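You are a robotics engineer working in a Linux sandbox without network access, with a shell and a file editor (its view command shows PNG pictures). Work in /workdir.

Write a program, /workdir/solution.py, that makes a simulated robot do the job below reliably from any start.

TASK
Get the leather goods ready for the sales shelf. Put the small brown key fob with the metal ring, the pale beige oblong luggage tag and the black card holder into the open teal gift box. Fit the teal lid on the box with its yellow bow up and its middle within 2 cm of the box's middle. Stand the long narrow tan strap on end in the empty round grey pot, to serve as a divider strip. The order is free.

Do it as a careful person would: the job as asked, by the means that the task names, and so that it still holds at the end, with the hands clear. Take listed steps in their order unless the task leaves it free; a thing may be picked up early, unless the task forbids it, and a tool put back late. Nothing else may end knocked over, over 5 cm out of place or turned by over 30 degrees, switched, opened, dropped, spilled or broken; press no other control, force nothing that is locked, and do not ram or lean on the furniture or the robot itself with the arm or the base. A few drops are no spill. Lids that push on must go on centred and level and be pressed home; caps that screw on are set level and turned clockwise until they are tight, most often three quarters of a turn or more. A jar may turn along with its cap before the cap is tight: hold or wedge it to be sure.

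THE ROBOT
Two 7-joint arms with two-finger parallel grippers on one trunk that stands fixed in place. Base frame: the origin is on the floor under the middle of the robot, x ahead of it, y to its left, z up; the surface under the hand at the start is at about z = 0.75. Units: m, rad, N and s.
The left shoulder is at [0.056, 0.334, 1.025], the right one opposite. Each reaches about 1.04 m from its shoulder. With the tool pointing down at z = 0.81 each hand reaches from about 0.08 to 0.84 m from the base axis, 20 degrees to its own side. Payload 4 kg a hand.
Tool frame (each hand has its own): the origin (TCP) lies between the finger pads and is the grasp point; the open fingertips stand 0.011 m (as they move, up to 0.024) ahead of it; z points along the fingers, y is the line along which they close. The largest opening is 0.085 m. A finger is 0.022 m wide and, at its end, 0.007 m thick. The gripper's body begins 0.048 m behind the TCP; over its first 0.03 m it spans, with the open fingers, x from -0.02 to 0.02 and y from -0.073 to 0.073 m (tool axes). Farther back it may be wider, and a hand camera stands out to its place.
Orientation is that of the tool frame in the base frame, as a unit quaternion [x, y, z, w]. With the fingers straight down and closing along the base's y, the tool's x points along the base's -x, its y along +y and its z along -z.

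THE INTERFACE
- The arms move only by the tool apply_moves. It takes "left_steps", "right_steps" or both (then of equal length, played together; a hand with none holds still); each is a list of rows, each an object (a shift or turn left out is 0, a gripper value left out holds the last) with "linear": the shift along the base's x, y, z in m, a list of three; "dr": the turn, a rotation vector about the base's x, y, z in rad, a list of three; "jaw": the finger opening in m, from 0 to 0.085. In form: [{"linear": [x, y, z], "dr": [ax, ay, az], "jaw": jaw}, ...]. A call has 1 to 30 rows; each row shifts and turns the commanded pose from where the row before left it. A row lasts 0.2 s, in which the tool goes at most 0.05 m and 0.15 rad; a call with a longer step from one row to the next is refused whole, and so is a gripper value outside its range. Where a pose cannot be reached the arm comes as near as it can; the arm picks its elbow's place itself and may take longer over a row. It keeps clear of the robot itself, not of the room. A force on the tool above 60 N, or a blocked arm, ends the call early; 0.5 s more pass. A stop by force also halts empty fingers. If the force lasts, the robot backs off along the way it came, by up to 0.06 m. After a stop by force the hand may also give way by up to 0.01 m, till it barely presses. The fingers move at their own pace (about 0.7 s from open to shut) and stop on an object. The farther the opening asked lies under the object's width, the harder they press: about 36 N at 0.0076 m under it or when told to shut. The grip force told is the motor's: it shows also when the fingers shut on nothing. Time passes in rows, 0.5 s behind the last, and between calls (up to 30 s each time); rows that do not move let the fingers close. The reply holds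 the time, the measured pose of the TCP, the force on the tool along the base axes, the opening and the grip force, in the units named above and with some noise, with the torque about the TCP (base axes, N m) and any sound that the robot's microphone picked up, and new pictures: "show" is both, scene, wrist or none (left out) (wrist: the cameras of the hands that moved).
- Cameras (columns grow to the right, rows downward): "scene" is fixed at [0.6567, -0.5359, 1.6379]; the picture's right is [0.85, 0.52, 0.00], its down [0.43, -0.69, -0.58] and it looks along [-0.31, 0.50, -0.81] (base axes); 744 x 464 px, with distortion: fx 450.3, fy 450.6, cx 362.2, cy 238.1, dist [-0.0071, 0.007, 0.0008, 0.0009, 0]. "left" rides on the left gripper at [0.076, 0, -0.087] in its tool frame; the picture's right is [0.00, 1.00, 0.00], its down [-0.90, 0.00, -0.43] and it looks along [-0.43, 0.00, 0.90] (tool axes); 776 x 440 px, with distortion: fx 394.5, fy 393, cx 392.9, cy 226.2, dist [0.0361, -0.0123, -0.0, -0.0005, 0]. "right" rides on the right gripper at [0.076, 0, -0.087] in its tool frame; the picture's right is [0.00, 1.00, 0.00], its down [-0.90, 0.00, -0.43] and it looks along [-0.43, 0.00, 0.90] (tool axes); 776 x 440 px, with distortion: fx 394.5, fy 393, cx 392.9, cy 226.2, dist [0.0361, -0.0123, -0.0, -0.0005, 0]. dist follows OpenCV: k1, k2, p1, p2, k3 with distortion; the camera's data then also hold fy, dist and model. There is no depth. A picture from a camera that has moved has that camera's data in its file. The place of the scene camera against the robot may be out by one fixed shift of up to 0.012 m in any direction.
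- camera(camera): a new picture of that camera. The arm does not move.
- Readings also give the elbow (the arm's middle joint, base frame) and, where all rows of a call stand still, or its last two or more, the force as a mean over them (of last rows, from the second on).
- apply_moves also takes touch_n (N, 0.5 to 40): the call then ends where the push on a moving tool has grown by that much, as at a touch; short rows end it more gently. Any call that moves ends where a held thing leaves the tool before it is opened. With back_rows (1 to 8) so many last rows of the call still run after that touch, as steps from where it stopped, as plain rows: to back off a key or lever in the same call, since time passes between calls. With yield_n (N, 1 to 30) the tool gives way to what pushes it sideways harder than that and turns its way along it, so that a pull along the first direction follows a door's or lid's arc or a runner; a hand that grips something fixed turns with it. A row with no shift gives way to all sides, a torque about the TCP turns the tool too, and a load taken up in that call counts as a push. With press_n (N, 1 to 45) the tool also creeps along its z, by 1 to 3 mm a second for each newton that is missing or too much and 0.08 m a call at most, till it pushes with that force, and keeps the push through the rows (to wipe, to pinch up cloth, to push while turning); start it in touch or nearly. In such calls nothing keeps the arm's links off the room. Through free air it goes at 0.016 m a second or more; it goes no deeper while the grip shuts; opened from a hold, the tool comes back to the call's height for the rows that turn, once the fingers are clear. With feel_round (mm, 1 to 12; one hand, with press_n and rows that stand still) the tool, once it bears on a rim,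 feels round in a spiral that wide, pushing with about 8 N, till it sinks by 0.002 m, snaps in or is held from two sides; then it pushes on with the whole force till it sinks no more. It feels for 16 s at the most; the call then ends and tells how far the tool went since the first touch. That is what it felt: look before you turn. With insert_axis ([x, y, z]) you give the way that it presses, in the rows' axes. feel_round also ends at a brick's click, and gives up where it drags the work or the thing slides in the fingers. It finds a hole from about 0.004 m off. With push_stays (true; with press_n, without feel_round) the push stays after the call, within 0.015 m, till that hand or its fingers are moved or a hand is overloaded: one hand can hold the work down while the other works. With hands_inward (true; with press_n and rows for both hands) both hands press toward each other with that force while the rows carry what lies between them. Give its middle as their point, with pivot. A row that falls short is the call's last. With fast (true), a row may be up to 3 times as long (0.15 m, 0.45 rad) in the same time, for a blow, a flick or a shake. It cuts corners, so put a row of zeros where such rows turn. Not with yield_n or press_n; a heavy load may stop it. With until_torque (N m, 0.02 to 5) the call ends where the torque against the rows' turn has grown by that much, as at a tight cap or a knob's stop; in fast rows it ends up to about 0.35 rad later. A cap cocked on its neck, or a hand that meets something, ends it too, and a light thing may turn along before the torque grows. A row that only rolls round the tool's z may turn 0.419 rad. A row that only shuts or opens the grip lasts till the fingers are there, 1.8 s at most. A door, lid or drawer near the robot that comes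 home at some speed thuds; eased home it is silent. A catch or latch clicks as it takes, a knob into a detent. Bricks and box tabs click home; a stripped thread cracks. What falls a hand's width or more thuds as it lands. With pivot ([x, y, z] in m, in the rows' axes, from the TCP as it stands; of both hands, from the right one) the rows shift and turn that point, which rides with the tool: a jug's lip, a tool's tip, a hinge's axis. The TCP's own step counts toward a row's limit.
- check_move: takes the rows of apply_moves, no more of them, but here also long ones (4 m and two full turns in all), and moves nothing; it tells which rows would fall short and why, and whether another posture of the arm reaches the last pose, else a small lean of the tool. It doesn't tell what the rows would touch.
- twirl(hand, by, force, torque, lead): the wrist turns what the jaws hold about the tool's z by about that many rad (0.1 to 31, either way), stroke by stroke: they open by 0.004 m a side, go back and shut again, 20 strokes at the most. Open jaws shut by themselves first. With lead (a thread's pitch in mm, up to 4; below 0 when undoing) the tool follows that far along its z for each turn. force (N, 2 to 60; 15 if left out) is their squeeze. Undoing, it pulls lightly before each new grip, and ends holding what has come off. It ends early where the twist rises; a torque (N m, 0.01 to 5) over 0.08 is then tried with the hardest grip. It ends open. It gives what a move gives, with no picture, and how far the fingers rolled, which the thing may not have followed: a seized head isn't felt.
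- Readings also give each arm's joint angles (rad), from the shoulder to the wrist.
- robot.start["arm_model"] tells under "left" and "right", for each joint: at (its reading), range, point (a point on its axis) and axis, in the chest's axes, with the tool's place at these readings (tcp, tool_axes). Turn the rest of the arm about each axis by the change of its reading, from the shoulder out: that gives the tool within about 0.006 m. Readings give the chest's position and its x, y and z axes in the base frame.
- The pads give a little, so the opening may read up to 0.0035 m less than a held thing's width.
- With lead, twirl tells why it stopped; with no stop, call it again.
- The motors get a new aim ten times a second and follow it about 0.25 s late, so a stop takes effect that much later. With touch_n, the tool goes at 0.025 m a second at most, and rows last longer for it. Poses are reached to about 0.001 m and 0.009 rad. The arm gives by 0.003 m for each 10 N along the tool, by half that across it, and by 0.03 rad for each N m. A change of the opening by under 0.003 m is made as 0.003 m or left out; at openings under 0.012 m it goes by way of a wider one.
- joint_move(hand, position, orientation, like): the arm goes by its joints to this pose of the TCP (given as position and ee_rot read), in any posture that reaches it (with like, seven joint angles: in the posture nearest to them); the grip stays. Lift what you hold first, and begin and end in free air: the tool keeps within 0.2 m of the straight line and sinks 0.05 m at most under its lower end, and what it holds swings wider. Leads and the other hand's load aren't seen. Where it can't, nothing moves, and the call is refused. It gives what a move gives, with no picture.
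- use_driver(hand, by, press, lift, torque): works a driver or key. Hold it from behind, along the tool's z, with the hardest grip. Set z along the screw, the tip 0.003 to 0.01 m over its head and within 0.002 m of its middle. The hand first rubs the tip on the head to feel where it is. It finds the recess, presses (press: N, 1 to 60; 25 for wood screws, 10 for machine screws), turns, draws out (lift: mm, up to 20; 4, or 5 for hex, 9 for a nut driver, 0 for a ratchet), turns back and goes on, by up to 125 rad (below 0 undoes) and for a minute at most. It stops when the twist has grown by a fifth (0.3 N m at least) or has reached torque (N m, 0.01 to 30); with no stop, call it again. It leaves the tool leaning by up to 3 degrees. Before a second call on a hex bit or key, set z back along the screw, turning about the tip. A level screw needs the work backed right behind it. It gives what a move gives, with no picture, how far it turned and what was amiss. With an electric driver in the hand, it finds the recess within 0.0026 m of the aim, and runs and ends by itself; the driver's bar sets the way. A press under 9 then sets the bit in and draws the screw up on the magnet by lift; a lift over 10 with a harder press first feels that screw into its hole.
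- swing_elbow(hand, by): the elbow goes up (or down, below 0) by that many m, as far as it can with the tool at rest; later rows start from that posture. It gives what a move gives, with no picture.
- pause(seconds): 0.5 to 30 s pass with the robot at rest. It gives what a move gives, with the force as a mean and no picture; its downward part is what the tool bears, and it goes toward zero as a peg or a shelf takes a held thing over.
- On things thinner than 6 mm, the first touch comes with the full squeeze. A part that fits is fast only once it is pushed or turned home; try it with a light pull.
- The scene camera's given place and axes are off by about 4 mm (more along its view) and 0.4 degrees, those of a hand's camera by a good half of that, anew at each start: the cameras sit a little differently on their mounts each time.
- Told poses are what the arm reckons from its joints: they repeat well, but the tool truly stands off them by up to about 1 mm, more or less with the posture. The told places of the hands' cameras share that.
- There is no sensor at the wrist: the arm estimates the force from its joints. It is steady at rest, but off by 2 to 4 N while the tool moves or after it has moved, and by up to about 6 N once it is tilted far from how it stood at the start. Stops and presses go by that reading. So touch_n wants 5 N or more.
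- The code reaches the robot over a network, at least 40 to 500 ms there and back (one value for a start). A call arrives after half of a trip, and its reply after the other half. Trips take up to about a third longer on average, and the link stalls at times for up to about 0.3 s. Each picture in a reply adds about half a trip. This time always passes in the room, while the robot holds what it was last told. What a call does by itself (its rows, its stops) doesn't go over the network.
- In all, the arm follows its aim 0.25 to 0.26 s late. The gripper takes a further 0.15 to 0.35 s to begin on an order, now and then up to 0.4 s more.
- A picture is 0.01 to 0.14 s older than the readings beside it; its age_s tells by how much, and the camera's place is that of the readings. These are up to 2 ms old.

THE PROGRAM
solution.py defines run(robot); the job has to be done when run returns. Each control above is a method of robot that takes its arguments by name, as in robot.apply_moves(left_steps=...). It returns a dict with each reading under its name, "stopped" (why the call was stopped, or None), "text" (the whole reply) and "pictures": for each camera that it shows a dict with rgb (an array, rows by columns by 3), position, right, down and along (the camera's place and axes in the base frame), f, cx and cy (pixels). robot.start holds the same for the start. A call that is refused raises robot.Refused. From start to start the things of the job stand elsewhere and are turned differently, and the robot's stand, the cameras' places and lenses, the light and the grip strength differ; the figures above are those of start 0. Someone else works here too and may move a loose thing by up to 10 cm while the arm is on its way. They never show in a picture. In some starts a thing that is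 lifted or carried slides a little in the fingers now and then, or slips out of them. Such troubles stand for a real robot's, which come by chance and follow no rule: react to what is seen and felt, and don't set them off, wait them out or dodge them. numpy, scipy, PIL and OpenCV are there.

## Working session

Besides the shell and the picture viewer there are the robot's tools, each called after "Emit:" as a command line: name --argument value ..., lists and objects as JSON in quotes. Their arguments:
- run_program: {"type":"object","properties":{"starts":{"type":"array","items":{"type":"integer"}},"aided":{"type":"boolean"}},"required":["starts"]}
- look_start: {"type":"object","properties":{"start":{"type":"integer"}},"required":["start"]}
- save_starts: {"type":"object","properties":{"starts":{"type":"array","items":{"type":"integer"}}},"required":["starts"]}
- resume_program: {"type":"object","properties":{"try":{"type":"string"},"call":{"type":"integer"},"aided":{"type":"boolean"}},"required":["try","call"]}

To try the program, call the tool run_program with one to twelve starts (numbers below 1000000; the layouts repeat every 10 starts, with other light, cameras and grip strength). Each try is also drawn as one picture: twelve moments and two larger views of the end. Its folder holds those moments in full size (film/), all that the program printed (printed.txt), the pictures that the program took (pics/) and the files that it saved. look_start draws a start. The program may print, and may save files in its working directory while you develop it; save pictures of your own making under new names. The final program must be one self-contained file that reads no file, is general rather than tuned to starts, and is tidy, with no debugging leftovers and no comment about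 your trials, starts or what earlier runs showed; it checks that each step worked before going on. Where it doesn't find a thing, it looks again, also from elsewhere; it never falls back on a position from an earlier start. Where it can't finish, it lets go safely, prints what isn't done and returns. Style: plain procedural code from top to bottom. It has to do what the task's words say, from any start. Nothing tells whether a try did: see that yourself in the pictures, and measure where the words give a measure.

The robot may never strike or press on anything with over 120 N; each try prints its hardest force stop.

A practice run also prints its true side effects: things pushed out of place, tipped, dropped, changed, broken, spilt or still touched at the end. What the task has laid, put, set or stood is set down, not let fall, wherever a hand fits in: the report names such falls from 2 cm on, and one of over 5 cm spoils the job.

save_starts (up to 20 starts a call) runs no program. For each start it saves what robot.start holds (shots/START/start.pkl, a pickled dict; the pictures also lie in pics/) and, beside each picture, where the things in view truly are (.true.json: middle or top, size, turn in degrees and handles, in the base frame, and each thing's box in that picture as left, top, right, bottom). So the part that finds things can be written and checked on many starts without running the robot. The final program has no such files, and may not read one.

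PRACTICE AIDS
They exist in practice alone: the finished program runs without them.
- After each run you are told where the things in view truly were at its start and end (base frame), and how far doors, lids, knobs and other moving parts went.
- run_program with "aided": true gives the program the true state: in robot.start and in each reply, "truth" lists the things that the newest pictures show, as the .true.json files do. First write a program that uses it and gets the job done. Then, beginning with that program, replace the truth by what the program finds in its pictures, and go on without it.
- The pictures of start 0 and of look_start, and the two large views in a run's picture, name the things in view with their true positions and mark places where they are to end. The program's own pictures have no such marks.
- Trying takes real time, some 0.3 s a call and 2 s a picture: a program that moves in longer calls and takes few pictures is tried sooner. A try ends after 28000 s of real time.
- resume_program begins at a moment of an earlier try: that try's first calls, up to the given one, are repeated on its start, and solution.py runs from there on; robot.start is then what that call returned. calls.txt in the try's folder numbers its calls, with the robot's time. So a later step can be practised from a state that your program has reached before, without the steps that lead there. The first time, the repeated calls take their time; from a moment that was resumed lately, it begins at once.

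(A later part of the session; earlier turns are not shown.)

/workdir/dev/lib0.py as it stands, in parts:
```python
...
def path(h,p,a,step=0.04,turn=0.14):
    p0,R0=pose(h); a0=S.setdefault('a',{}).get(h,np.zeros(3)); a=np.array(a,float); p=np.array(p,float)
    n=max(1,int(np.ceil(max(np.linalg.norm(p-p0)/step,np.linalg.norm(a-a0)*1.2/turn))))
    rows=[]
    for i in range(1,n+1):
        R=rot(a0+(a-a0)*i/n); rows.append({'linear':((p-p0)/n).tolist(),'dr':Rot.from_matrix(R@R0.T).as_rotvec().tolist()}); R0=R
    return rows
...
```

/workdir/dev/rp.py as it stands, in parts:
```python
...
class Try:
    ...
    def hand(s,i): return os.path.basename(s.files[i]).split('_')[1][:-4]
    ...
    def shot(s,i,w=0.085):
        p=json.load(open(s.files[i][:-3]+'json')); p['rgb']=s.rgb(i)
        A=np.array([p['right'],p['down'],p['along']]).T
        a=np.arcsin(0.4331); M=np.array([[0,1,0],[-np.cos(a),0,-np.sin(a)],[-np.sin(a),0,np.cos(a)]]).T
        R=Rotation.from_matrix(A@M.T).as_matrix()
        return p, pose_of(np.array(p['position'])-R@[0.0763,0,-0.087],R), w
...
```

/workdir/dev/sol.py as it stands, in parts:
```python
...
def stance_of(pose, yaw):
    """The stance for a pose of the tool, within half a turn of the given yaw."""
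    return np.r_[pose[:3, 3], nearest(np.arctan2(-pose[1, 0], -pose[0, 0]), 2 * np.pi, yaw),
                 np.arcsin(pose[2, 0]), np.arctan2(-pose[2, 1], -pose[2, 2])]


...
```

Emit:
run_program --starts '[504,18]'

```text
start 504: the program ran to its end; ended at 315 s after 168 calls; force stops 0; side effects: none; picture: runs/037_start504/film.png
truly, at the start (base frame, m): leather key fob middle [0.429, 0.302, 0.753], turned -93.0 degrees; gift box top [0.402, -0.028, 0.754], turned 12.0 degrees; leather luggage tag middle [0.522, -0.145, 0.751], turned -140.0 degrees; plain card holder middle [0.351, 0.177, 0.753], turned -163.0 degrees; box lid middle [0.507, -0.305, 0.776], turned 4.0 degrees; gift box middle [0.402, -0.028, 0.798], turned 12.0 degrees; leather strap middle [0.31, -0.159, 0.751], turned 75.0 degrees; brush pot top [0.377, -0.283, 0.754], turned 0.0 degrees; rivet press lever middle [0.728, 0.284, 1.039], turned to -0.0 degrees (shut 0.0, open 55.0); brush pot middle [0.377, -0.283, 0.792], turned 0.0 degrees; rivet press ram middle [0.69, 0.25, 0.895], slid to -0.0 (shut 0.0, open 0.026); brown whisker middle [0.594, 0.105, 0.756], turned 74.0 degrees; brown whisker middle [0.588, 0.155, 0.756], turned -62.0 degrees; brown nose middle [0.601, 0.131, 0.755], turned 96.0 degrees; brown cat holder middle [0.593, 0.13, 0.753], turned 96.0 degrees; brown whisker middle [0.613, 0.107, 0.756], turned -62.0 degrees
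truly, at the end (base frame, m): leather key fob middle [0.41, -0.017, 0.766], turned -122.0 degrees; gift box top [0.403, -0.028, 0.754], turned 11.0 degrees; leather luggage tag middle [0.403, -0.029, 0.761], turned -123.0 degrees; plain card holder middle [0.409, -0.03, 0.757], turned -124.0 degrees; box lid middle [0.402, -0.027, 0.847], turned 11.0 degrees; gift box middle [0.403, -0.028, 0.798], turned 11.0 degrees; leather strap middle [0.371, -0.265, 0.818], turned -158.0 degrees; brush pot top [0.377, -0.283, 0.754], turned 0.0 degrees; brush pot middle [0.377, -0.283, 0.792], turned 0.0 degrees; rivet press lever middle [0.728, 0.284, 1.039], turned to -0.0 degrees (shut 0.0, open 55.0); hot stamp lever middle [0.719, 0.526, 1.05], turned to -0.0 degrees (shut 0.0, open 55.0); rivet press ram middle [0.69, 0.25, 0.895], slid to -0.0 (shut 0.0, open 0.026); hot stamp press middle [0.672, 0.485, 0.862], turned 90.0 degrees; nylon mallet middle [0.643, 0.364, 0.77], turned -1.0 degrees; hot stamp ram middle [0.7, 0.485, 0.872], slid to -0.0 (shut 0.0, open 0.026)
truly, parts that move: rivet press lever turns from 0 (shut) to 55 (open) degrees: -0 at the start, -0 to -0 on the way, -0 at the end; rivet press ram slides from 0 (shut) to 26 (open) mm: -0 at the start, -0 to -0 on the way, -0 at the end; hot stamp lever turns from 0 (shut) to 55 (open) degrees: -0 at the start, -0 to -0 on the way, -0 at the end; hot stamp ram slides from 0 (shut) to 26 (open) mm: -0 at the start, -0 to -0 on the way, -0 at the end
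The goods are in the closed box and the strap stands in the pot.

start 18: the program ran to its end; ended at 276 s after 169 calls; force stops 0; side effects: none; picture: runs/037_start18/film.png
truly, at the start (base frame, m): leather key fob middle [0.443, 0.379, 0.753], turned 62.0 degrees; gift box top [0.328, 0.048, 0.754], turned 16.0 degrees; leather luggage tag middle [0.483, -0.307, 0.751], turned 66.0 degrees; plain card holder middle [0.329, 0.264, 0.753], turned 149.0 degrees; box lid middle [0.518, -0.011, 0.776], turned -32.0 degrees; gift box middle [0.328, 0.048, 0.798], turned 16.0 degrees; leather strap middle [0.322, -0.155, 0.751], turned 80.0 degrees; brush pot top [0.596, -0.218, 0.754], turned 146.0 degrees; rivet press lever middle [0.728, 0.334, 1.039], turned to -0.0 degrees (shut 0.0, open 55.0); brush pot middle [0.596, -0.218, 0.792], turned 146.0 degrees; rivet press ram middle [0.69, 0.3, 0.895], slid to -0.0 (shut 0.0, open 0.026); brown whisker middle [0.588, 0.205, 0.756], turned -62.0 degrees; brown whisker middle [0.594, 0.155, 0.756], turned 74.0 degrees; brown nose middle [0.601, 0.181, 0.755], turned 96.0 degrees; brown cat holder middle [0.593, 0.18, 0.753], turned 96.0 degrees; crooked brown whisker middle [0.609, 0.209, 0.756], turned 144.0 degrees
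truly, at the end (base frame, m): leather key fob middle [0.321, 0.037, 0.766], turned 63.0 degrees; gift box top [0.328, 0.048, 0.754], turned 16.0 degrees; leather luggage tag middle [0.328, 0.048, 0.761], turned 61.0 degrees; plain card holder middle [0.324, 0.043, 0.757], turned 150.0 degrees; box lid middle [0.328, 0.048, 0.847], turned -74.0 degrees; gift box middle [0.328, 0.048, 0.798], turned 16.0 degrees; leather strap middle [0.587, -0.2, 0.818], turned -154.0 degrees; brush pot top [0.596, -0.218, 0.754], turned 146.0 degrees; rivet press lever middle [0.728, 0.334, 1.039], turned to -0.0 degrees (shut 0.0, open 55.0); rivet press ram middle [0.69, 0.3, 0.895], slid to -0.0 (shut 0.0, open 0.026); nylon mallet middle [0.643, 0.414, 0.77], turned -1.0 degrees; brush pot middle [0.596, -0.218, 0.792], turned 146.0 degrees; hot stamp press middle [0.672, 0.535, 0.862], turned 90.0 degrees; brown whisker middle [0.588, 0.205, 0.756], turned -62.0 degrees
truly, parts that move: rivet press lever turns from 0 (shut) to 55 (open) degrees: -0 at the start, -0 to -0 on the way, -0 at the end; rivet press ram slides from 0 (shut) to 26 (open) mm: -0 at the start, -0 to -0 on the way, -0 at the end; hot stamp ram slides from 0 (shut) to 26 (open) mm: -0 at the start, -0 to -0 on the way, -0 at the end
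The goods are in the closed box and the strap stands in the pot.
```

Emit:
run_program --starts '[510,511,512,513,514,515,516,517,518,519]'

```text
start 510: the program ran to its end; ended at 357 s after 219 calls; force stops 0; side effects: none; picture: runs/038_start510/film.png
truly, at the start (base frame, m): leather key fob middle [0.584, 0.253, 0.753], turned -170.0 degrees; gift box top [0.482, 0.11, 0.754], turned -161.0 degrees; leather luggage tag middle [0.448, -0.125, 0.751], turned 32.0 degrees; plain card holder middle [0.461, 0.365, 0.753], turned 125.0 degrees; box lid middle [0.645, -0.113, 0.776], turned -92.0 degrees; gift box middle [0.482, 0.11, 0.798], turned -161.0 degrees; leather strap middle [0.505, -0.003, 0.751], turned 85.0 degrees; brush pot middle [0.492, -0.356, 0.792], turned -87.0 degrees; brown whisker middle [0.688, 0.204, 0.756], turned -62.0 degrees; rivet press ram middle [0.79, 0.3, 0.895], slid to -0.0 (shut 0.0, open 0.026); rivet press lever middle [0.828, 0.334, 1.039], turned to -0.0 degrees (shut 0.0, open 55.0); brown whisker middle [0.694, 0.155, 0.756], turned 74.0 degrees; brown nose middle [0.701, 0.181, 0.755], turned 96.0 degrees; brown cat holder middle [0.694, 0.18, 0.753], turned 96.0 degrees; crooked brown whisker middle [0.709, 0.209, 0.756], turned 144.0 degrees
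truly, at the end (base frame, m): leather key fob middle [0.487, 0.12, 0.765], turned -115.0 degrees; gift box top [0.482, 0.11, 0.754], turned -161.0 degrees; leather luggage tag middle [0.481, 0.11, 0.761], turned 65.0 degrees; plain card holder middle [0.481, 0.109, 0.757], turned 156.0 degrees; box lid middle [0.482, 0.11, 0.847], turned -71.0 degrees; gift box middle [0.482, 0.11, 0.798], turned -161.0 degrees; leather strap middle [0.5, -0.337, 0.818], turned 157.0 degrees; brush pot top [0.492, -0.356, 0.754], turned -87.0 degrees; brush pot middle [0.492, -0.356, 0.792], turned -87.0 degrees
truly, parts that move: rivet press ram slides from 0 (shut) to 26 (open) mm: -0 at the start, -0 to -0 on the way, -0 at the end; rivet press lever turns from 0 (shut) to 55 (open) degrees: -0 at the start, -0 to -0 on the way, -0 at the end; hot stamp ram slides from 0 (shut) to 26 (open) mm: -0 at the start, -0 to -0 on the way, -0 at the end
The goods are in the closed box and the strap stands in the pot.

start 511: the program ran to its end; ended at 354 s after 189 calls; force stops 0; side effects: none; picture: runs/038_start511/film.png
truly, at the start (base frame, m): leather key fob middle [0.391, 0.277, 0.753], turned 133.0 degrees; gift box top [0.52, 0.077, 0.754], turned 3.0 degrees; leather luggage tag middle [0.503, -0.256, 0.751], turned -151.0 degrees; plain card holder middle [0.352, 0.38, 0.753], turned 3.0 degrees; box lid middle [0.548, -0.129, 0.776], turned -10.0 degrees; gift box middle [0.52, 0.077, 0.798], turned 3.0 degrees; leather strap middle [0.381, -0.004, 0.751], turned -54.0 degrees; brush pot top [0.442, -0.331, 0.754], turned -12.0 degrees; rivet press lever middle [0.778, 0.334, 1.039], turned to -0.0 degrees (shut 0.0, open 55.0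); rivet press ram middle [0.74, 0.3, 0.895], slid to -0.0 (shut 0.0, open 0.026); brown whisker middle [0.638, 0.204, 0.756], turned -62.0 degrees; crooked brown whisker middle [0.659, 0.209, 0.756], turned 144.0 degrees; brown nose middle [0.651, 0.181, 0.755], turned 96.0 degrees; brush pot middle [0.442, -0.331, 0.792], turned -12.0 degrees; brown cat holder middle [0.644, 0.18, 0.753], turned 96.0 degrees; brown whisker middle [0.644, 0.155, 0.756], turned 74.0 degrees
truly, at the end (base frame, m): leather key fob middle [0.53, 0.069, 0.765], turned 139.0 degrees; gift box top [0.52, 0.077, 0.754], turned 3.0 degrees; leather luggage tag middle [0.519, 0.078, 0.761], turned -131.0 degrees; plain card holder middle [0.515, 0.08, 0.757], turned 49.0 degrees; box lid middle [0.521, 0.077, 0.847], turned -86.0 degrees; gift box middle [0.52, 0.077, 0.798], turned 3.0 degrees; leather strap middle [0.431, -0.315, 0.818], turned -147.0 degrees; brush pot top [0.442, -0.331, 0.754], turned -12.0 degrees; brush pot middle [0.442, -0.331, 0.792], turned -12.0 degrees; rivet press lever middle [0.778, 0.334, 1.039], turned to -0.0 degrees (shut 0.0, open 55.0); rivet press ram middle [0.74, 0.3, 0.895], slid to -0.0 (shut 0.0, open 0.026); nylon mallet middle [0.693, 0.413, 0.77], turned -1.0 degrees
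truly, parts that move: rivet press lever turns from 0 (shut) to 55 (open) degrees: -0 at the start, -0 to -0 on the way, -0 at the end; rivet press ram slides from 0 (shut) to 26 (open) mm: -0 at the start, -0 to -0 on the way, -0 at the end; hot stamp ram slides from 0 (shut) to 26 (open) mm: -0 at the start, -0 to -0 on the way, -0 at the end; hot stamp switch turns from -12 (shut) to 12 (open) degrees: -12 at the start, -12 to -12 on the way, -12 at the end
The goods are in the closed box and the strap stands in the pot.

start 512: the program ran to its end; ended at 407 s after 198 calls; force stops 0; side effects: none; picture: runs/038_start512/film.png
truly, at the start (base frame, m): leather key fob middle [0.387, 0.355, 0.753], turned 179.0 degrees; gift box top [0.59, 0.1, 0.754], turned 90.0 degrees; leather luggage tag middle [0.434, -0.137, 0.751], turned -45.0 degrees; plain card holder middle [0.523, 0.244, 0.753], turned -88.0 degrees; box lid middle [0.612, -0.141, 0.776], turned 179.0 degrees; gift box middle [0.59, 0.1, 0.798], turned 90.0 degrees; leather strap middle [0.402, 0.027, 0.751], turned -10.0 degrees; brush pot top [0.457, -0.386, 0.754], turned -147.0 degrees; rivet press lever middle [0.828, 0.334, 1.039], turned to -0.0 degrees (shut 0.0, open 55.0); rivet press ram middle [0.79, 0.3, 0.895], slid to -0.0 (shut 0.0, open 0.026); brown whisker middle [0.688, 0.204, 0.756], turned -62.0 degrees; brush pot middle [0.457, -0.386, 0.792], turned -147.0 degrees; crooked brown whisker middle [0.709, 0.209, 0.756], turned 144.0 degrees; brown nose middle [0.701, 0.181, 0.755], turned 96.0 degrees; brown cat holder middle [0.694, 0.18, 0.753], turned 96.0 degrees; brown whisker middle [0.694, 0.155, 0.756], turned 74.0 degrees
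truly, at the end (base frame, m): leather key fob middle [0.598, 0.095, 0.765], turned 136.0 degrees; gift box top [0.591, 0.101, 0.754], turned 91.0 degrees; leather luggage tag middle [0.581, 0.109, 0.76], turned -39.0 degrees; plain card holder middle [0.596, 0.098, 0.757], turned -133.0 degrees; box lid middle [0.591, 0.102, 0.847], turned -179.0 degrees; gift box middle [0.591, 0.101, 0.798], turned 91.0 degrees; leather strap middle [0.454, -0.366, 0.818], turned 8.0 degrees; brush pot top [0.457, -0.386, 0.754], turned -148.0 degrees; brush pot middle [0.457, -0.386, 0.792], turned -148.0 degrees
truly, parts that move: rivet press lever turns from 0 (shut) to 55 (open) degrees: -0 at the start, -0 to -0 on the way, -0 at the end; rivet press ram slides from 0 (shut) to 26 (open) mm: -0 at the start, -0 to -0 on the way, -0 at the end
The goods are in the closed box and the strap stands in the pot.

start 513: the program ran to its end; ended at 639 s after 334 calls; force stops 0; side effects: none; picture: runs/038_start513/film.png
truly, at the start (base frame, m): leather key fob middle [0.365, 0.418, 0.753], turned 142.0 degrees; gift box top [0.54, 0.15, 0.754], turned 90.0 degrees; leather luggage tag middle [0.372, -0.369, 0.751], turned -63.0 degrees; plain card holder middle [0.412, 0.268, 0.753], turned 84.0 degrees; box lid middle [0.452, -0.074, 0.776], turned 15.0 degrees; gift box middle [0.54, 0.15, 0.798], turned 90.0 degrees; leather strap middle [0.348, -0.026, 0.751], turned 158.0 degrees; brush pot top [0.7, -0.2, 0.754], turned 50.0 degrees; brown whisker middle [0.644, 0.205, 0.756], turned 74.0 degrees; brown whisker middle [0.638, 0.255, 0.756], turned -62.0 degrees; brown nose middle [0.651, 0.231, 0.755], turned 96.0 degrees; brown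 cat holder middle [0.643, 0.23, 0.753], turned 96.0 degrees; brown whisker middle [0.663, 0.207, 0.756], turned -62.0 degrees; crooked brown whisker middle [0.659, 0.259, 0.756], turned 144.0 degrees; rivet press ram middle [0.74, 0.35, 0.895], slid to -0.0 (shut 0.0, open 0.026); brush pot middle [0.7, -0.2, 0.792], turned 50.0 degrees
truly, at the end (base frame, m): box lid middle [0.54, 0.151, 0.847], turned 90.0 degrees; gift box middle [0.54, 0.15, 0.798], turned 90.0 degrees; leather strap middle [0.717, -0.19, 0.818], turned -60.0 degrees; brush pot top [0.7, -0.2, 0.754], turned 50.0 degrees; rivet press ram middle [0.74, 0.35, 0.895], slid to -0.0 (shut 0.0, open 0.026)
truly, parts that move: rivet press ram slides from 0 (shut) to 26 (open) mm: -0 at the start, -0 to -0 on the way, -0 at the end; rivet press lever turns from 0 (shut) to 55 (open) degrees: -0 at the start, -0 to -0 on the way, -0 at the end; hot stamp ram slides from 0 (shut) to 26 (open) mm: -0 at the start, -0 to -0 on the way, -0 at the end
The goods are in the closed box and the strap stands in the pot.

start 514: the program ran to its end; ended at 266 s after 167 calls; force stops 0; side effects: none; picture: runs/038_start514/film.png
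truly, at the start (base frame, m): leather key fob middle [0.429, 0.302, 0.753], turned -93.0 degrees; gift box top [0.402, -0.028, 0.754], turned 12.0 degrees; leather luggage tag middle [0.522, -0.145, 0.751], turned -140.0 degrees; plain card holder middle [0.351, 0.177, 0.753], turned -163.0 degrees; box lid middle [0.507, -0.305, 0.776], turned 4.0 degrees; gift box middle [0.402, -0.028, 0.798], turned 12.0 degrees; leather strap middle [0.31, -0.159, 0.751], turned 75.0 degrees; brush pot top [0.377, -0.283, 0.754], turned 0.0 degrees; brush pot middle [0.377, -0.283, 0.792], turned 0.0 degrees; rivet press ram middle [0.69, 0.25, 0.895], slid to -0.0 (shut 0.0, open 0.026); brown whisker middle [0.594, 0.105, 0.756], turned 74.0 degrees; brown whisker middle [0.588, 0.155, 0.756], turned -62.0 degrees; brown nose middle [0.601, 0.131, 0.755], turned 96.0 degrees; brown cat holder middle [0.593, 0.13, 0.753], turned 96.0 degrees; brown whisker middle [0.613, 0.107, 0.756], turned -62.0 degrees; crooked brown whisker middle [0.609, 0.159, 0.756], turned 144.0 degrees
truly, at the end (base frame, m): leather key fob middle [0.408, -0.019, 0.766], turned -123.0 degrees; gift box top [0.403, -0.028, 0.754], turned 12.0 degrees; leather luggage tag middle [0.402, -0.028, 0.761], turned -123.0 degrees; plain card holder middle [0.408, -0.031, 0.757], turned -122.0 degrees; box lid middle [0.403, -0.029, 0.847], turned 12.0 degrees; gift box middle [0.403, -0.028, 0.798], turned 12.0 degrees; leather strap middle [0.372, -0.266, 0.817], turned 24.0 degrees; brush pot top [0.377, -0.283, 0.754], turned 0.0 degrees; brush pot middle [0.377, -0.283, 0.792], turned 0.0 degrees; hot stamp press middle [0.672, 0.485, 0.862], turned 90.0 degrees; nylon mallet middle [0.643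, 0.364, 0.77], turned -1.0 degrees
truly, parts that move: rivet press ram slides from 0 (shut) to 26 (open) mm: -0 at the start, -0 to -0 on the way, -0 at the end; rivet press lever turns from 0 (shut) to 55 (open) degrees: -0 at the start, -0 to -0 on the way, -0 at the end; hot stamp lever turns from 0 (shut) to 55 (open) degrees: -0 at the start, -0 to -0 on the way, -0 at the end
The goods are in the closed box and the strap stands in the pot.

start 515: the program ran to its end; ended at 1344 s after 1428 calls; force stops 0; side effects: none; picture: runs/038_start515/film.png
truly, at the start (base frame, m): leather key fob middle [0.528, 0.438, 0.753], turned -65.0 degrees; gift box top [0.54, 0.1, 0.754], turned 90.0 degrees; leather luggage tag middle [0.452, -0.377, 0.751], turned -155.0 degrees; plain card holder middle [0.431, 0.335, 0.753], turned -86.0 degrees; box lid middle [0.433, -0.219, 0.776], turned -154.0 degrees; gift box middle [0.54, 0.1, 0.798], turned 90.0 degrees; leather strap middle [0.408, 0.155, 0.751], turned 19.0 degrees; rivet press lever middle [0.778, 0.334, 1.039], turned to -0.0 degrees (shut 0.0, open 55.0); brush pot middle [0.537, -0.367, 0.792], turned -84.0 degrees; rivet press ram middle [0.74, 0.3, 0.895], slid to -0.0 (shut 0.0, open 0.026); brown whisker middle [0.638, 0.204, 0.756], turned -62.0 degrees; brown whisker middle [0.644, 0.155, 0.756], turned 74.0 degrees; brown nose middle [0.651, 0.181, 0.755], turned 96.0 degrees; brown cat holder middle [0.644, 0.18, 0.753], turned 96.0 degrees; crooked brown whisker middle [0.659, 0.209, 0.756], turned 144.0 degrees; brown whisker middle [0.663, 0.157, 0.756], turned -62.0 degrees
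truly, at the end (base frame, m): leather key fob middle [0.55, 0.109, 0.766], turned -134.0 degrees; gift box top [0.541, 0.1, 0.754], turned 90.0 degrees; leather luggage tag middle [0.54, 0.1, 0.761], turned -135.0 degrees; plain card holder middle [0.544, 0.106, 0.757], turned -44.0 degrees; box lid middle [0.541, 0.099, 0.847], turned -179.0 degrees; gift box middle [0.541, 0.1, 0.798], turned 90.0 degrees; leather strap middle [0.406, 0.223, 0.751], turned 22.0 degrees; brush pot middle [0.537, -0.367, 0.792], turned -84.0 degrees; rivet press lever middle [0.778, 0.334, 1.039], turned to -0.0 degrees (shut 0.0, open 55.0); rivet press ram middle [0.74, 0.3, 0.895], slid to -0.0 (shut 0.0, open 0.026); nylon mallet middle [0.693, 0.413, 0.77], turned -1.0 degrees
truly, parts that move: rivet press lever turns from 0 (shut) to 55 (open) degrees: -0 at the start, -0 to -0 on the way, -0 at the end; rivet press ram slides from 0 (shut) to 26 (open) mm: -0 at the start, -0 to -0 on the way, -0 at the end; hot stamp ram slides from 0 (shut) to 26 (open) mm: -0 at the start, -0 to -0 on the way, -0 at the end
Not in place: strap

start 516: the program ran to its end; ended at 314 s after 189 calls; force stops 0; side effects: none; picture: runs/038_start516/film.png
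truly, at the start (base frame, m): leather key fob middle [0.459, 0.438, 0.753], turned 176.0 degrees; gift box top [0.54, 0.1, 0.754], turned 90.0 degrees; leather luggage tag middle [0.424, -0.359, 0.751], turned -116.0 degrees; plain card holder middle [0.369, 0.162, 0.753], turned 52.0 degrees; box lid middle [0.53, -0.124, 0.776], turned -174.0 degrees; gift box middle [0.54, 0.1, 0.798], turned 90.0 degrees; leather strap middle [0.368, -0.12, 0.751], turned -81.0 degrees; brush pot top [0.73, -0.232, 0.754], turned -107.0 degrees; rivet press lever middle [0.778, 0.334, 1.039], turned to -0.0 degrees (shut 0.0, open 55.0); rivet press ram middle [0.74, 0.3, 0.895], slid to -0.0 (shut 0.0, open 0.026); brown whisker middle [0.644, 0.155, 0.756], turned 74.0 degrees; brown whisker middle [0.638, 0.205, 0.756], turned -62.0 degrees; brown nose middle [0.651, 0.181, 0.755], turned 96.0 degrees; brown cat holder middle [0.643, 0.18, 0.753], turned 96.0 degrees; brown whisker middle [0.663, 0.157, 0.756], turned -62.0 degrees; crooked brown whisker middle [0.659, 0.209, 0.756], turned 144.0 degrees
truly, at the end (base frame, m): leather key fob middle [0.548, 0.091, 0.765], turned 135.0 degrees; gift box top [0.54, 0.101, 0.754], turned 90.0 degrees; leather luggage tag middle [0.54, 0.098, 0.761], turned -135.0 degrees; plain card holder middle [0.536, 0.105, 0.757], turned 45.0 degrees; box lid middle [0.539, 0.1, 0.847], turned -180.0 degrees; gift box middle [0.54, 0.101, 0.798], turned 90.0 degrees; leather strap middle [0.735, -0.215, 0.818], turned -11.0 degrees; brush pot top [0.73, -0.232, 0.754], turned -107.0 degrees; rivet press lever middle [0.778, 0.334, 1.039], turned to -0.0 degrees (shut 0.0, open 55.0); rivet press ram middle [0.74, 0.3, 0.895],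 slid to -0.0 (shut 0.0, open 0.026); nylon mallet middle [0.693, 0.414, 0.77], turned -1.0 degrees
truly, parts that move: rivet press lever turns from 0 (shut) to 55 (open) degrees: -0 at the start, -0 to -0 on the way, -0 at the end; rivet press ram slides from 0 (shut) to 26 (open) mm: -0 at the start, -0 to -0 on the way, -0 at the end
The goods are in the closed box and the strap stands in the pot.

start 517: the program ran to its end; ended at 338 s after 170 calls; force stops 0; side effects: none; picture: runs/038_start517/film.png
truly, at the start (base frame, m): leather key fob middle [0.581, 0.233, 0.753], turned -30.0 degrees; gift box top [0.59, 0.1, 0.754], turned 90.0 degrees; leather luggage tag middle [0.576, -0.4, 0.751], turned 101.0 degrees; plain card holder middle [0.417, 0.386, 0.753], turned 37.0 degrees; box lid middle [0.685, -0.242, 0.776], turned 175.0 degrees; gift box middle [0.59, 0.1, 0.798], turned 90.0 degrees; leather strap middle [0.435, -0.058, 0.751], turned -10.0 degrees; brush pot top [0.433, -0.318, 0.754], turned -129.0 degrees; brush pot middle [0.433, -0.318, 0.792], turned -129.0 degrees; brown whisker middle [0.688, 0.205, 0.756], turned -62.0 degrees; brown whisker middle [0.694, 0.155, 0.756], turned 74.0 degrees; rivet press ram middle [0.79, 0.3, 0.895], slid to -0.0 (shut 0.0, open 0.026); brown nose middle [0.701, 0.181, 0.755], turned 96.0 degrees; brown cat holder middle [0.693, 0.18, 0.753], turned 96.0 degrees; crooked brown whisker middle [0.709, 0.209, 0.756], turned 144.0 degrees; rivet press lever middle [0.828, 0.334, 1.039], turned to -0.0 degrees (shut 0.0, open 55.0)
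truly, at the end (base frame, m): leather key fob middle [0.588, 0.116, 0.766], turned -44.0 degrees; gift box top [0.591, 0.101, 0.754], turned 90.0 degrees; leather luggage tag middle [0.594, 0.102, 0.761], turned 135.0 degrees; plain card holder middle [0.586, 0.104, 0.757], turned 46.0 degrees; box lid middle [0.591, 0.1, 0.847], turned 180.0 degrees; gift box middle [0.591, 0.101, 0.798], turned 90.0 degrees; leather strap middle [0.439, -0.3, 0.818], turned 161.0 degrees; brush pot top [0.433, -0.318, 0.754], turned -129.0 degrees; brush pot middle [0.433, -0.318, 0.792], turned -129.0 degrees
truly, parts that move: rivet press ram slides from 0 (shut) to 26 (open) mm: -0 at the start, -0 to -0 on the way, -0 at the end; rivet press lever turns from 0 (shut) to 55 (open) degrees: -0 at the start, -0 to -0 on the way, -0 at the end
The goods are in the closed box and the strap stands in the pot.

start 518: the program ran to its end; ended at 302 s after 171 calls; force stops 0; side effects: none; picture: runs/038_start518/film.png
truly, at the start (base frame, m): leather key fob middle [0.443, 0.379, 0.753], turned 62.0 degrees; gift box top [0.328, 0.048, 0.754], turned 16.0 degrees; leather luggage tag middle [0.483, -0.307, 0.751], turned 66.0 degrees; plain card holder middle [0.329, 0.264, 0.753], turned 149.0 degrees; box lid middle [0.518, -0.011, 0.776], turned -32.0 degrees; gift box middle [0.328, 0.048, 0.798], turned 16.0 degrees; leather strap middle [0.322, -0.155, 0.751], turned 80.0 degrees; brush pot top [0.596, -0.218, 0.754], turned 146.0 degrees; brush pot middle [0.596, -0.218, 0.792], turned 146.0 degrees; rivet press ram middle [0.69, 0.3, 0.895], slid to -0.0 (shut 0.0, open 0.026); rivet press lever middle [0.728, 0.334, 1.039], turned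 to -0.0 degrees (shut 0.0, open 55.0); brown whisker middle [0.594, 0.155, 0.756], turned 74.0 degrees; brown whisker middle [0.588, 0.205, 0.756], turned -62.0 degrees; brown nose middle [0.601, 0.181, 0.755], turned 96.0 degrees; brown cat holder middle [0.593, 0.18, 0.753], turned 96.0 degrees; brown whisker middle [0.613, 0.157, 0.756], turned -62.0 degrees
truly, at the end (base frame, m): leather key fob middle [0.321, 0.037, 0.767], turned 60.0 degrees; gift box top [0.328, 0.048, 0.754], turned 16.0 degrees; leather luggage tag middle [0.328, 0.048, 0.761], turned 61.0 degrees; plain card holder middle [0.325, 0.046, 0.757], turned 151.0 degrees; box lid middle [0.328, 0.047, 0.847], turned -74.0 degrees; gift box middle [0.328, 0.048, 0.798], turned 16.0 degrees; leather strap middle [0.589, -0.2, 0.818], turned -158.0 degrees; rivet press lever middle [0.728, 0.334, 1.039], turned to -0.0 degrees (shut 0.0, open 55.0); rivet press ram middle [0.69, 0.3, 0.895], slid to -0.0 (shut 0.0, open 0.026); nylon mallet middle [0.643, 0.414, 0.77], turned -1.0 degrees; brush pot middle [0.596, -0.218, 0.792], turned 146.0 degrees; hot stamp press middle [0.672, 0.535, 0.862], turned 90.0 degrees; hot stamp ram middle [0.7, 0.535, 0.872], slid to -0.0 (shut 0.0, open 0.026); brown whisker middle [0.588, 0.205, 0.756], turned -62.0 degrees
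truly, parts that move: rivet press ram slides from 0 (shut) to 26 (open) mm: -0 at the start, -0 to -0 on the way, -0 at the end; rivet press lever turns from 0 (shut) to 55 (open) degrees: -0 at the start, -0 to -0 on the way, -0 at the end; hot stamp ram slides from 0 (shut) to 26 (open) mm: -0 at the start, -0 to -0 on the way, -0 at the end
The goods are in the closed box and the strap stands in the pot.

start 519: the program ran to its end; ended at 376 s after 189 calls; force stops 0; side effects: none; picture: runs/038_start519/film.png
truly, at the start (base frame, m): leather key fob middle [0.393, 0.31, 0.753], turned -132.0 degrees; gift box top [0.59, 0.15, 0.754], turned 90.0 degrees; leather luggage tag middle [0.392, -0.376, 0.751], turned 38.0 degrees; plain card holder middle [0.41, 0.185, 0.753], turned -54.0 degrees; box lid middle [0.558, -0.055, 0.776], turned -4.0 degrees; gift box middle [0.59, 0.15, 0.798], turned 90.0 degrees; leather strap middle [0.44, 0.071, 0.751], turned 98.0 degrees; brush pot top [0.597, -0.3, 0.754], turned 61.0 degrees; brush pot middle [0.597, -0.3, 0.792], turned 61.0 degrees; brown whisker middle [0.694, 0.205, 0.756], turned 74.0 degrees; brown whisker middle [0.688, 0.255, 0.756], turned -62.0 degrees; brown nose middle [0.701, 0.231, 0.755], turned 96.0 degrees; brown cat holder middle [0.693, 0.23, 0.753], turned 96.0 degrees; brown whisker middle [0.713, 0.207, 0.756], turned -62.0 degrees; crooked brown whisker middle [0.709, 0.259, 0.756], turned 144.0 degrees; rivet press ram middle [0.79, 0.35, 0.895], slid to -0.0 (shut 0.0, open 0.026)
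truly, at the end (base frame, m): box lid middle [0.591, 0.15, 0.847], turned 90.0 degrees; gift box middle [0.591, 0.15, 0.798], turned 90.0 degrees; leather strap middle [0.597, -0.279, 0.819], turned 1.0 degrees; brush pot middle [0.597, -0.3, 0.792], turned 60.0 degrees
truly, parts that move: rivet press ram slides from 0 (shut) to 26 (open) mm: -0 at the start, -0 to -0 on the way, -0 at the end; rivet press lever turns from 0 (shut) to 55 (open) degrees: -0 at the start, -0 to -0 on the way, -0 at the end
The goods are in the closed box and the strap stands in the pot.
```

View /workdir/runs/038_start515/film.png

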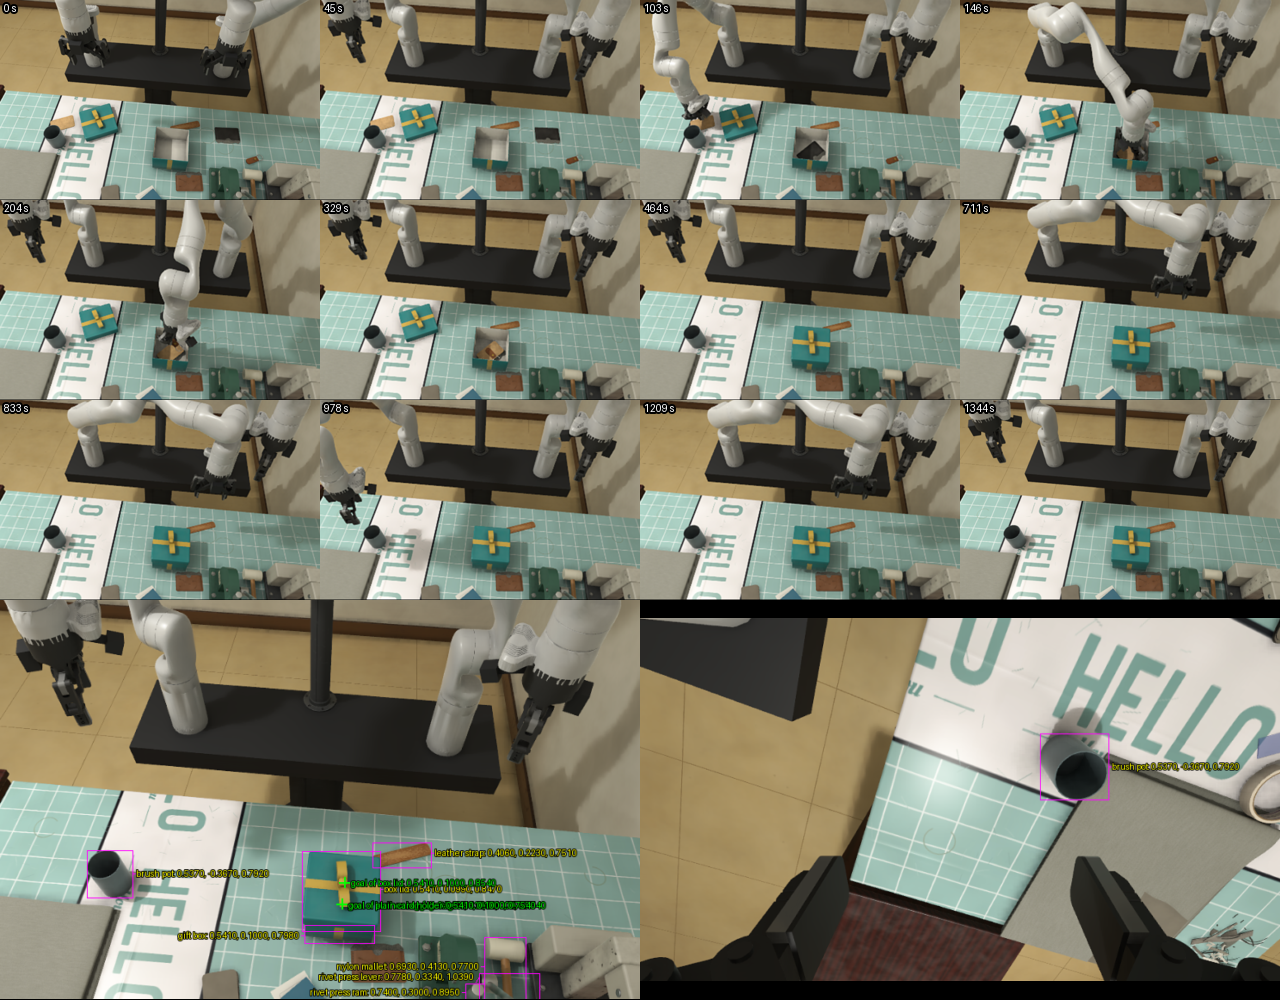

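```bash
cd /workdir; sed -n 150,300p runs/038_start515/calls.txt | awk '{printf "%s:%s:%s ", $1,$2,$4}'; echo; tail -40 runs/038_start515/calls.txt | awk '{printf "%s:%s:%s ", $1,$2,$4}'; echo; awk '{print $4}' runs/038_start515/calls.txt | sort | uniq -c; python - <<'EOF'
import sys; sys.path.insert(0,'/workdir/dev')
from rp import *
t=Try('038_start515'); print(len(t.files))
for i in list(range(24,50))+list(range(len(t.files)-6,len(t.files))): print(i,t.hand(i),stance_of(t.shot(i)[1],0).round(3))
EOF
```

```text
150:249.7:pause 151:252.0:apply_moves 152:253.1:pause 153:259.6:apply_moves 154:261.2:apply_moves 155:263.5:apply_moves 156:265.1:apply_moves 157:267.1:apply_moves 158:269.7:apply_moves 159:272.8:apply_moves 160:273.9:pause 161:273.9:camera 162:277.2:apply_moves 163:277.2:check_move 164:279.8:apply_moves 165:280.9:pause 166:280.9:camera 167:281.2:check_move 168:282.7:apply_moves 169:288.1:apply_moves 170:290.9:apply_moves 171:292.0:pause 172:292.0:camera 173:292.9:apply_moves 174:294.6:apply_moves 175:294.8:check_move 176:298.7:apply_moves 177:299.8:pause 178:299.9:camera 179:300.7:apply_moves 180:301.8:pause 181:304.1:apply_moves 182:305.2:pause 183:311.8:apply_moves 184:313.3:apply_moves 185:315.9:apply_moves 186:317.6:apply_moves 187:319.6:apply_moves 188:322.2:apply_moves 189:325.3:apply_moves 190:326.4:pause 191:326.4:camera 192:329.2:apply_moves 193:329.2:check_move 194:331.8:apply_moves 195:332.9:pause 196:332.9:camera 197:333.2:check_move 198:334.7:apply_moves 199:340.1:apply_moves 200:342.8:apply_moves 201:343.8:pause 202:343.9:camera 203:344.7:apply_moves 204:346.3:apply_moves 205:346.4:check_move 206:350.2:apply_moves 207:351.3:pause 208:351.3:camera 209:352.2:apply_moves 210:353.3:pause 211:355.7:apply_moves 212:356.7:pause 213:363.3:apply_moves 214:364.9:apply_moves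 215:367.3:apply_moves 216:368.9:apply_moves 217:370.9:apply_moves 218:373.4:apply_moves 219:376.0:apply_moves 220:377.0:pause 221:377.1:camera 222:380.4:apply_moves 223:380.4:check_move 224:383.0:apply_moves 225:384.1:pause 226:384.1:camera 227:384.5:check_move 228:386.0:apply_moves 229:391.4:apply_moves 230:394.1:apply_moves 231:395.2:pause 232:395.3:camera 233:396.1:apply_moves 234:397.7:apply_moves 235:397.9:check_move 236:401.6:apply_moves 237:402.7:pause 238:402.8:camera 239:403.8:apply_moves 240:405.6:apply_moves 241:406.6:pause 242:407.4:apply_moves 243:411.8:apply_moves 244:412.9:apply_moves 245:414.1:apply_moves 246:415.9:apply_moves 247:417.2:apply_moves 248:418.5:apply_moves 249:419.6:pause 250:419.6:camera 251:423.1:apply_moves 252:424.2:pause 253:424.3:camera 254:426.4:apply_moves 255:428.8:joint_move 256:428.9:check_move 257:428.9:check_move 258:433.1:apply_moves 259:434.1:pause 260:434.2:camera 261:434.4:check_move 262:434.5:check_move 263:439.4:apply_moves 264:445.8:apply_moves 265:448.3:apply_moves 266:449.3:pause 267:449.4:camera 268:451.6:apply_moves 269:455.2:apply_moves 270:456.2:pause 271:456.3:camera 272:458.2:apply_moves 273:464.0:joint_move 274:464.1:check_move 275:464.1:check_move 276:467.5:apply_moves 277:468.6:pause 278:468.6:camera 279:472.1:apply_moves 280:473.2:pause 281:473.3:camera 282:475.2:apply_moves 283:475.3:check_move 284:475.3:check_move 285:478.9:apply_moves 286:480.0:pause 287:480.0:camera 288:480.2:check_move 289:480.3:check_move 290:482.6:check_move 291:485.1:apply_moves 292:491.5:apply_moves 293:494.2:apply_moves 294:494.9:apply_moves 295:496.3:apply_moves 296:500.2:apply_moves 297:504.8:apply_moves 298:505.8:pause 299:505.9:camera 300:508.6:apply_moves 
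1389:1310.1:check_move 1390:1310.2:check_move 1391:1310.2:check_move 1392:1310.3:check_move 1393:1310.3:check_move 1394:1310.4:check_move 1395:1315.0:apply_moves 1396:1316.0:pause 1397:1316.1:camera 1398:1318.8:apply_moves 1399:1321.4:joint_move 1400:1321.4:check_move 1401:1321.5:check_move 1402:1325.3:apply_moves 1403:1326.4:pause 1404:1326.4:camera 1405:1326.6:check_move 1406:1326.7:check_move 1407:1328.9:check_move 1408:1329.0:check_move 1409:1329.1:check_move 1410:1329.2:check_move 1411:1329.3:check_move 1412:1329.4:check_move 1413:1329.4:check_move 1414:1329.5:check_move 1415:1329.5:check_move 1416:1329.6:check_move 1417:1329.7:check_move 1418:1329.7:check_move 1419:1334.3:apply_moves 1420:1335.4:pause 1421:1335.4:camera 1422:1337.6:apply_moves 1423:1338.7:pause 1424:1338.8:camera 1425:1341.1:apply_moves 1426:1342.2:pause 1427:1342.3:camera 1428:1344.1:apply_moves 
    301 apply_moves
    146 camera
    803 check_move
     22 joint_move
    156 pause
146
24 right [ 0.433 -0.22   0.991 -2.543  0.008 -0.003]
25 right [ 0.433 -0.22   0.801 -2.543  0.004 -0.002]
26 right [ 0.53   0.098  0.99  -2.99   0.007  0.   ]
27 left [ 0.473  0.1    0.991  0.008 -0.    -0.004]
28 right [ 0.433 -0.221  0.989 -2.542  0.002  0.   ]
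29 right [ 0.434 -0.221  0.801 -2.542  0.006 -0.002]
30 right [ 0.53   0.098  0.989 -3.001  0.008 -0.004]
31 left [0.471 0.1   0.989 0.004 0.005 0.002]
32 right [ 0.434 -0.22   0.989 -2.523  0.005 -0.004]
33 right [ 0.435 -0.22   0.801 -2.523  0.006 -0.005]
34 right [ 0.531  0.098  0.99  -2.989  0.008 -0.002]
35 left [ 0.472  0.1    0.99   0.003 -0.001 -0.002]
36 right [ 0.438 -0.221  0.989 -2.525  0.003 -0.   ]
37 right [ 0.437 -0.221  0.801 -2.525  0.006 -0.002]
38 right [ 0.53   0.097  0.99  -2.996  0.01  -0.002]
39 right [ 0.541  0.098  0.988 -3.005  0.002  0.   ]
40 right [ 0.539 -0.369  0.99  -1.271  0.008 -0.001]
41 right [ 0.409  0.153  0.99  -0.052  0.001 -0.002]
42 right [ 0.395  0.195  0.775 -1.231 -0.097 -0.   ]
43 right [ 0.537 -0.368  0.99  -1.279  0.001 -0.001]
44 right [ 0.408  0.155  0.989 -0.05   0.002 -0.   ]
45 right [ 0.538 -0.368  0.989 -1.272  0.005  0.002]
46 right [ 0.405  0.204  0.989 -0.002  0.006 -0.001]
47 right [ 0.538 -0.368  0.99  -1.28   0.004 -0.001]
48 right [ 0.406  0.225  0.99   0.016  0.002 -0.001]
49 right [ 0.537 -0.369  0.99  -1.275  0.002 -0.   ]
140 right [ 0.408  0.221  0.989  0.011  0.004 -0.   ]
141 right [ 0.537 -0.367  0.991 -1.276  0.004  0.001]
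142 right [0.408 0.222 0.989 0.008 0.002 0.   ]
143 right [ 0.581 -0.345  0.989 -2.681  0.003 -0.003]
144 right [ 0.543 -0.319  0.99  -1.683  0.001 -0.001]
145 right [ 0.499 -0.336  0.99  -0.678 -0.     0.   ]
```

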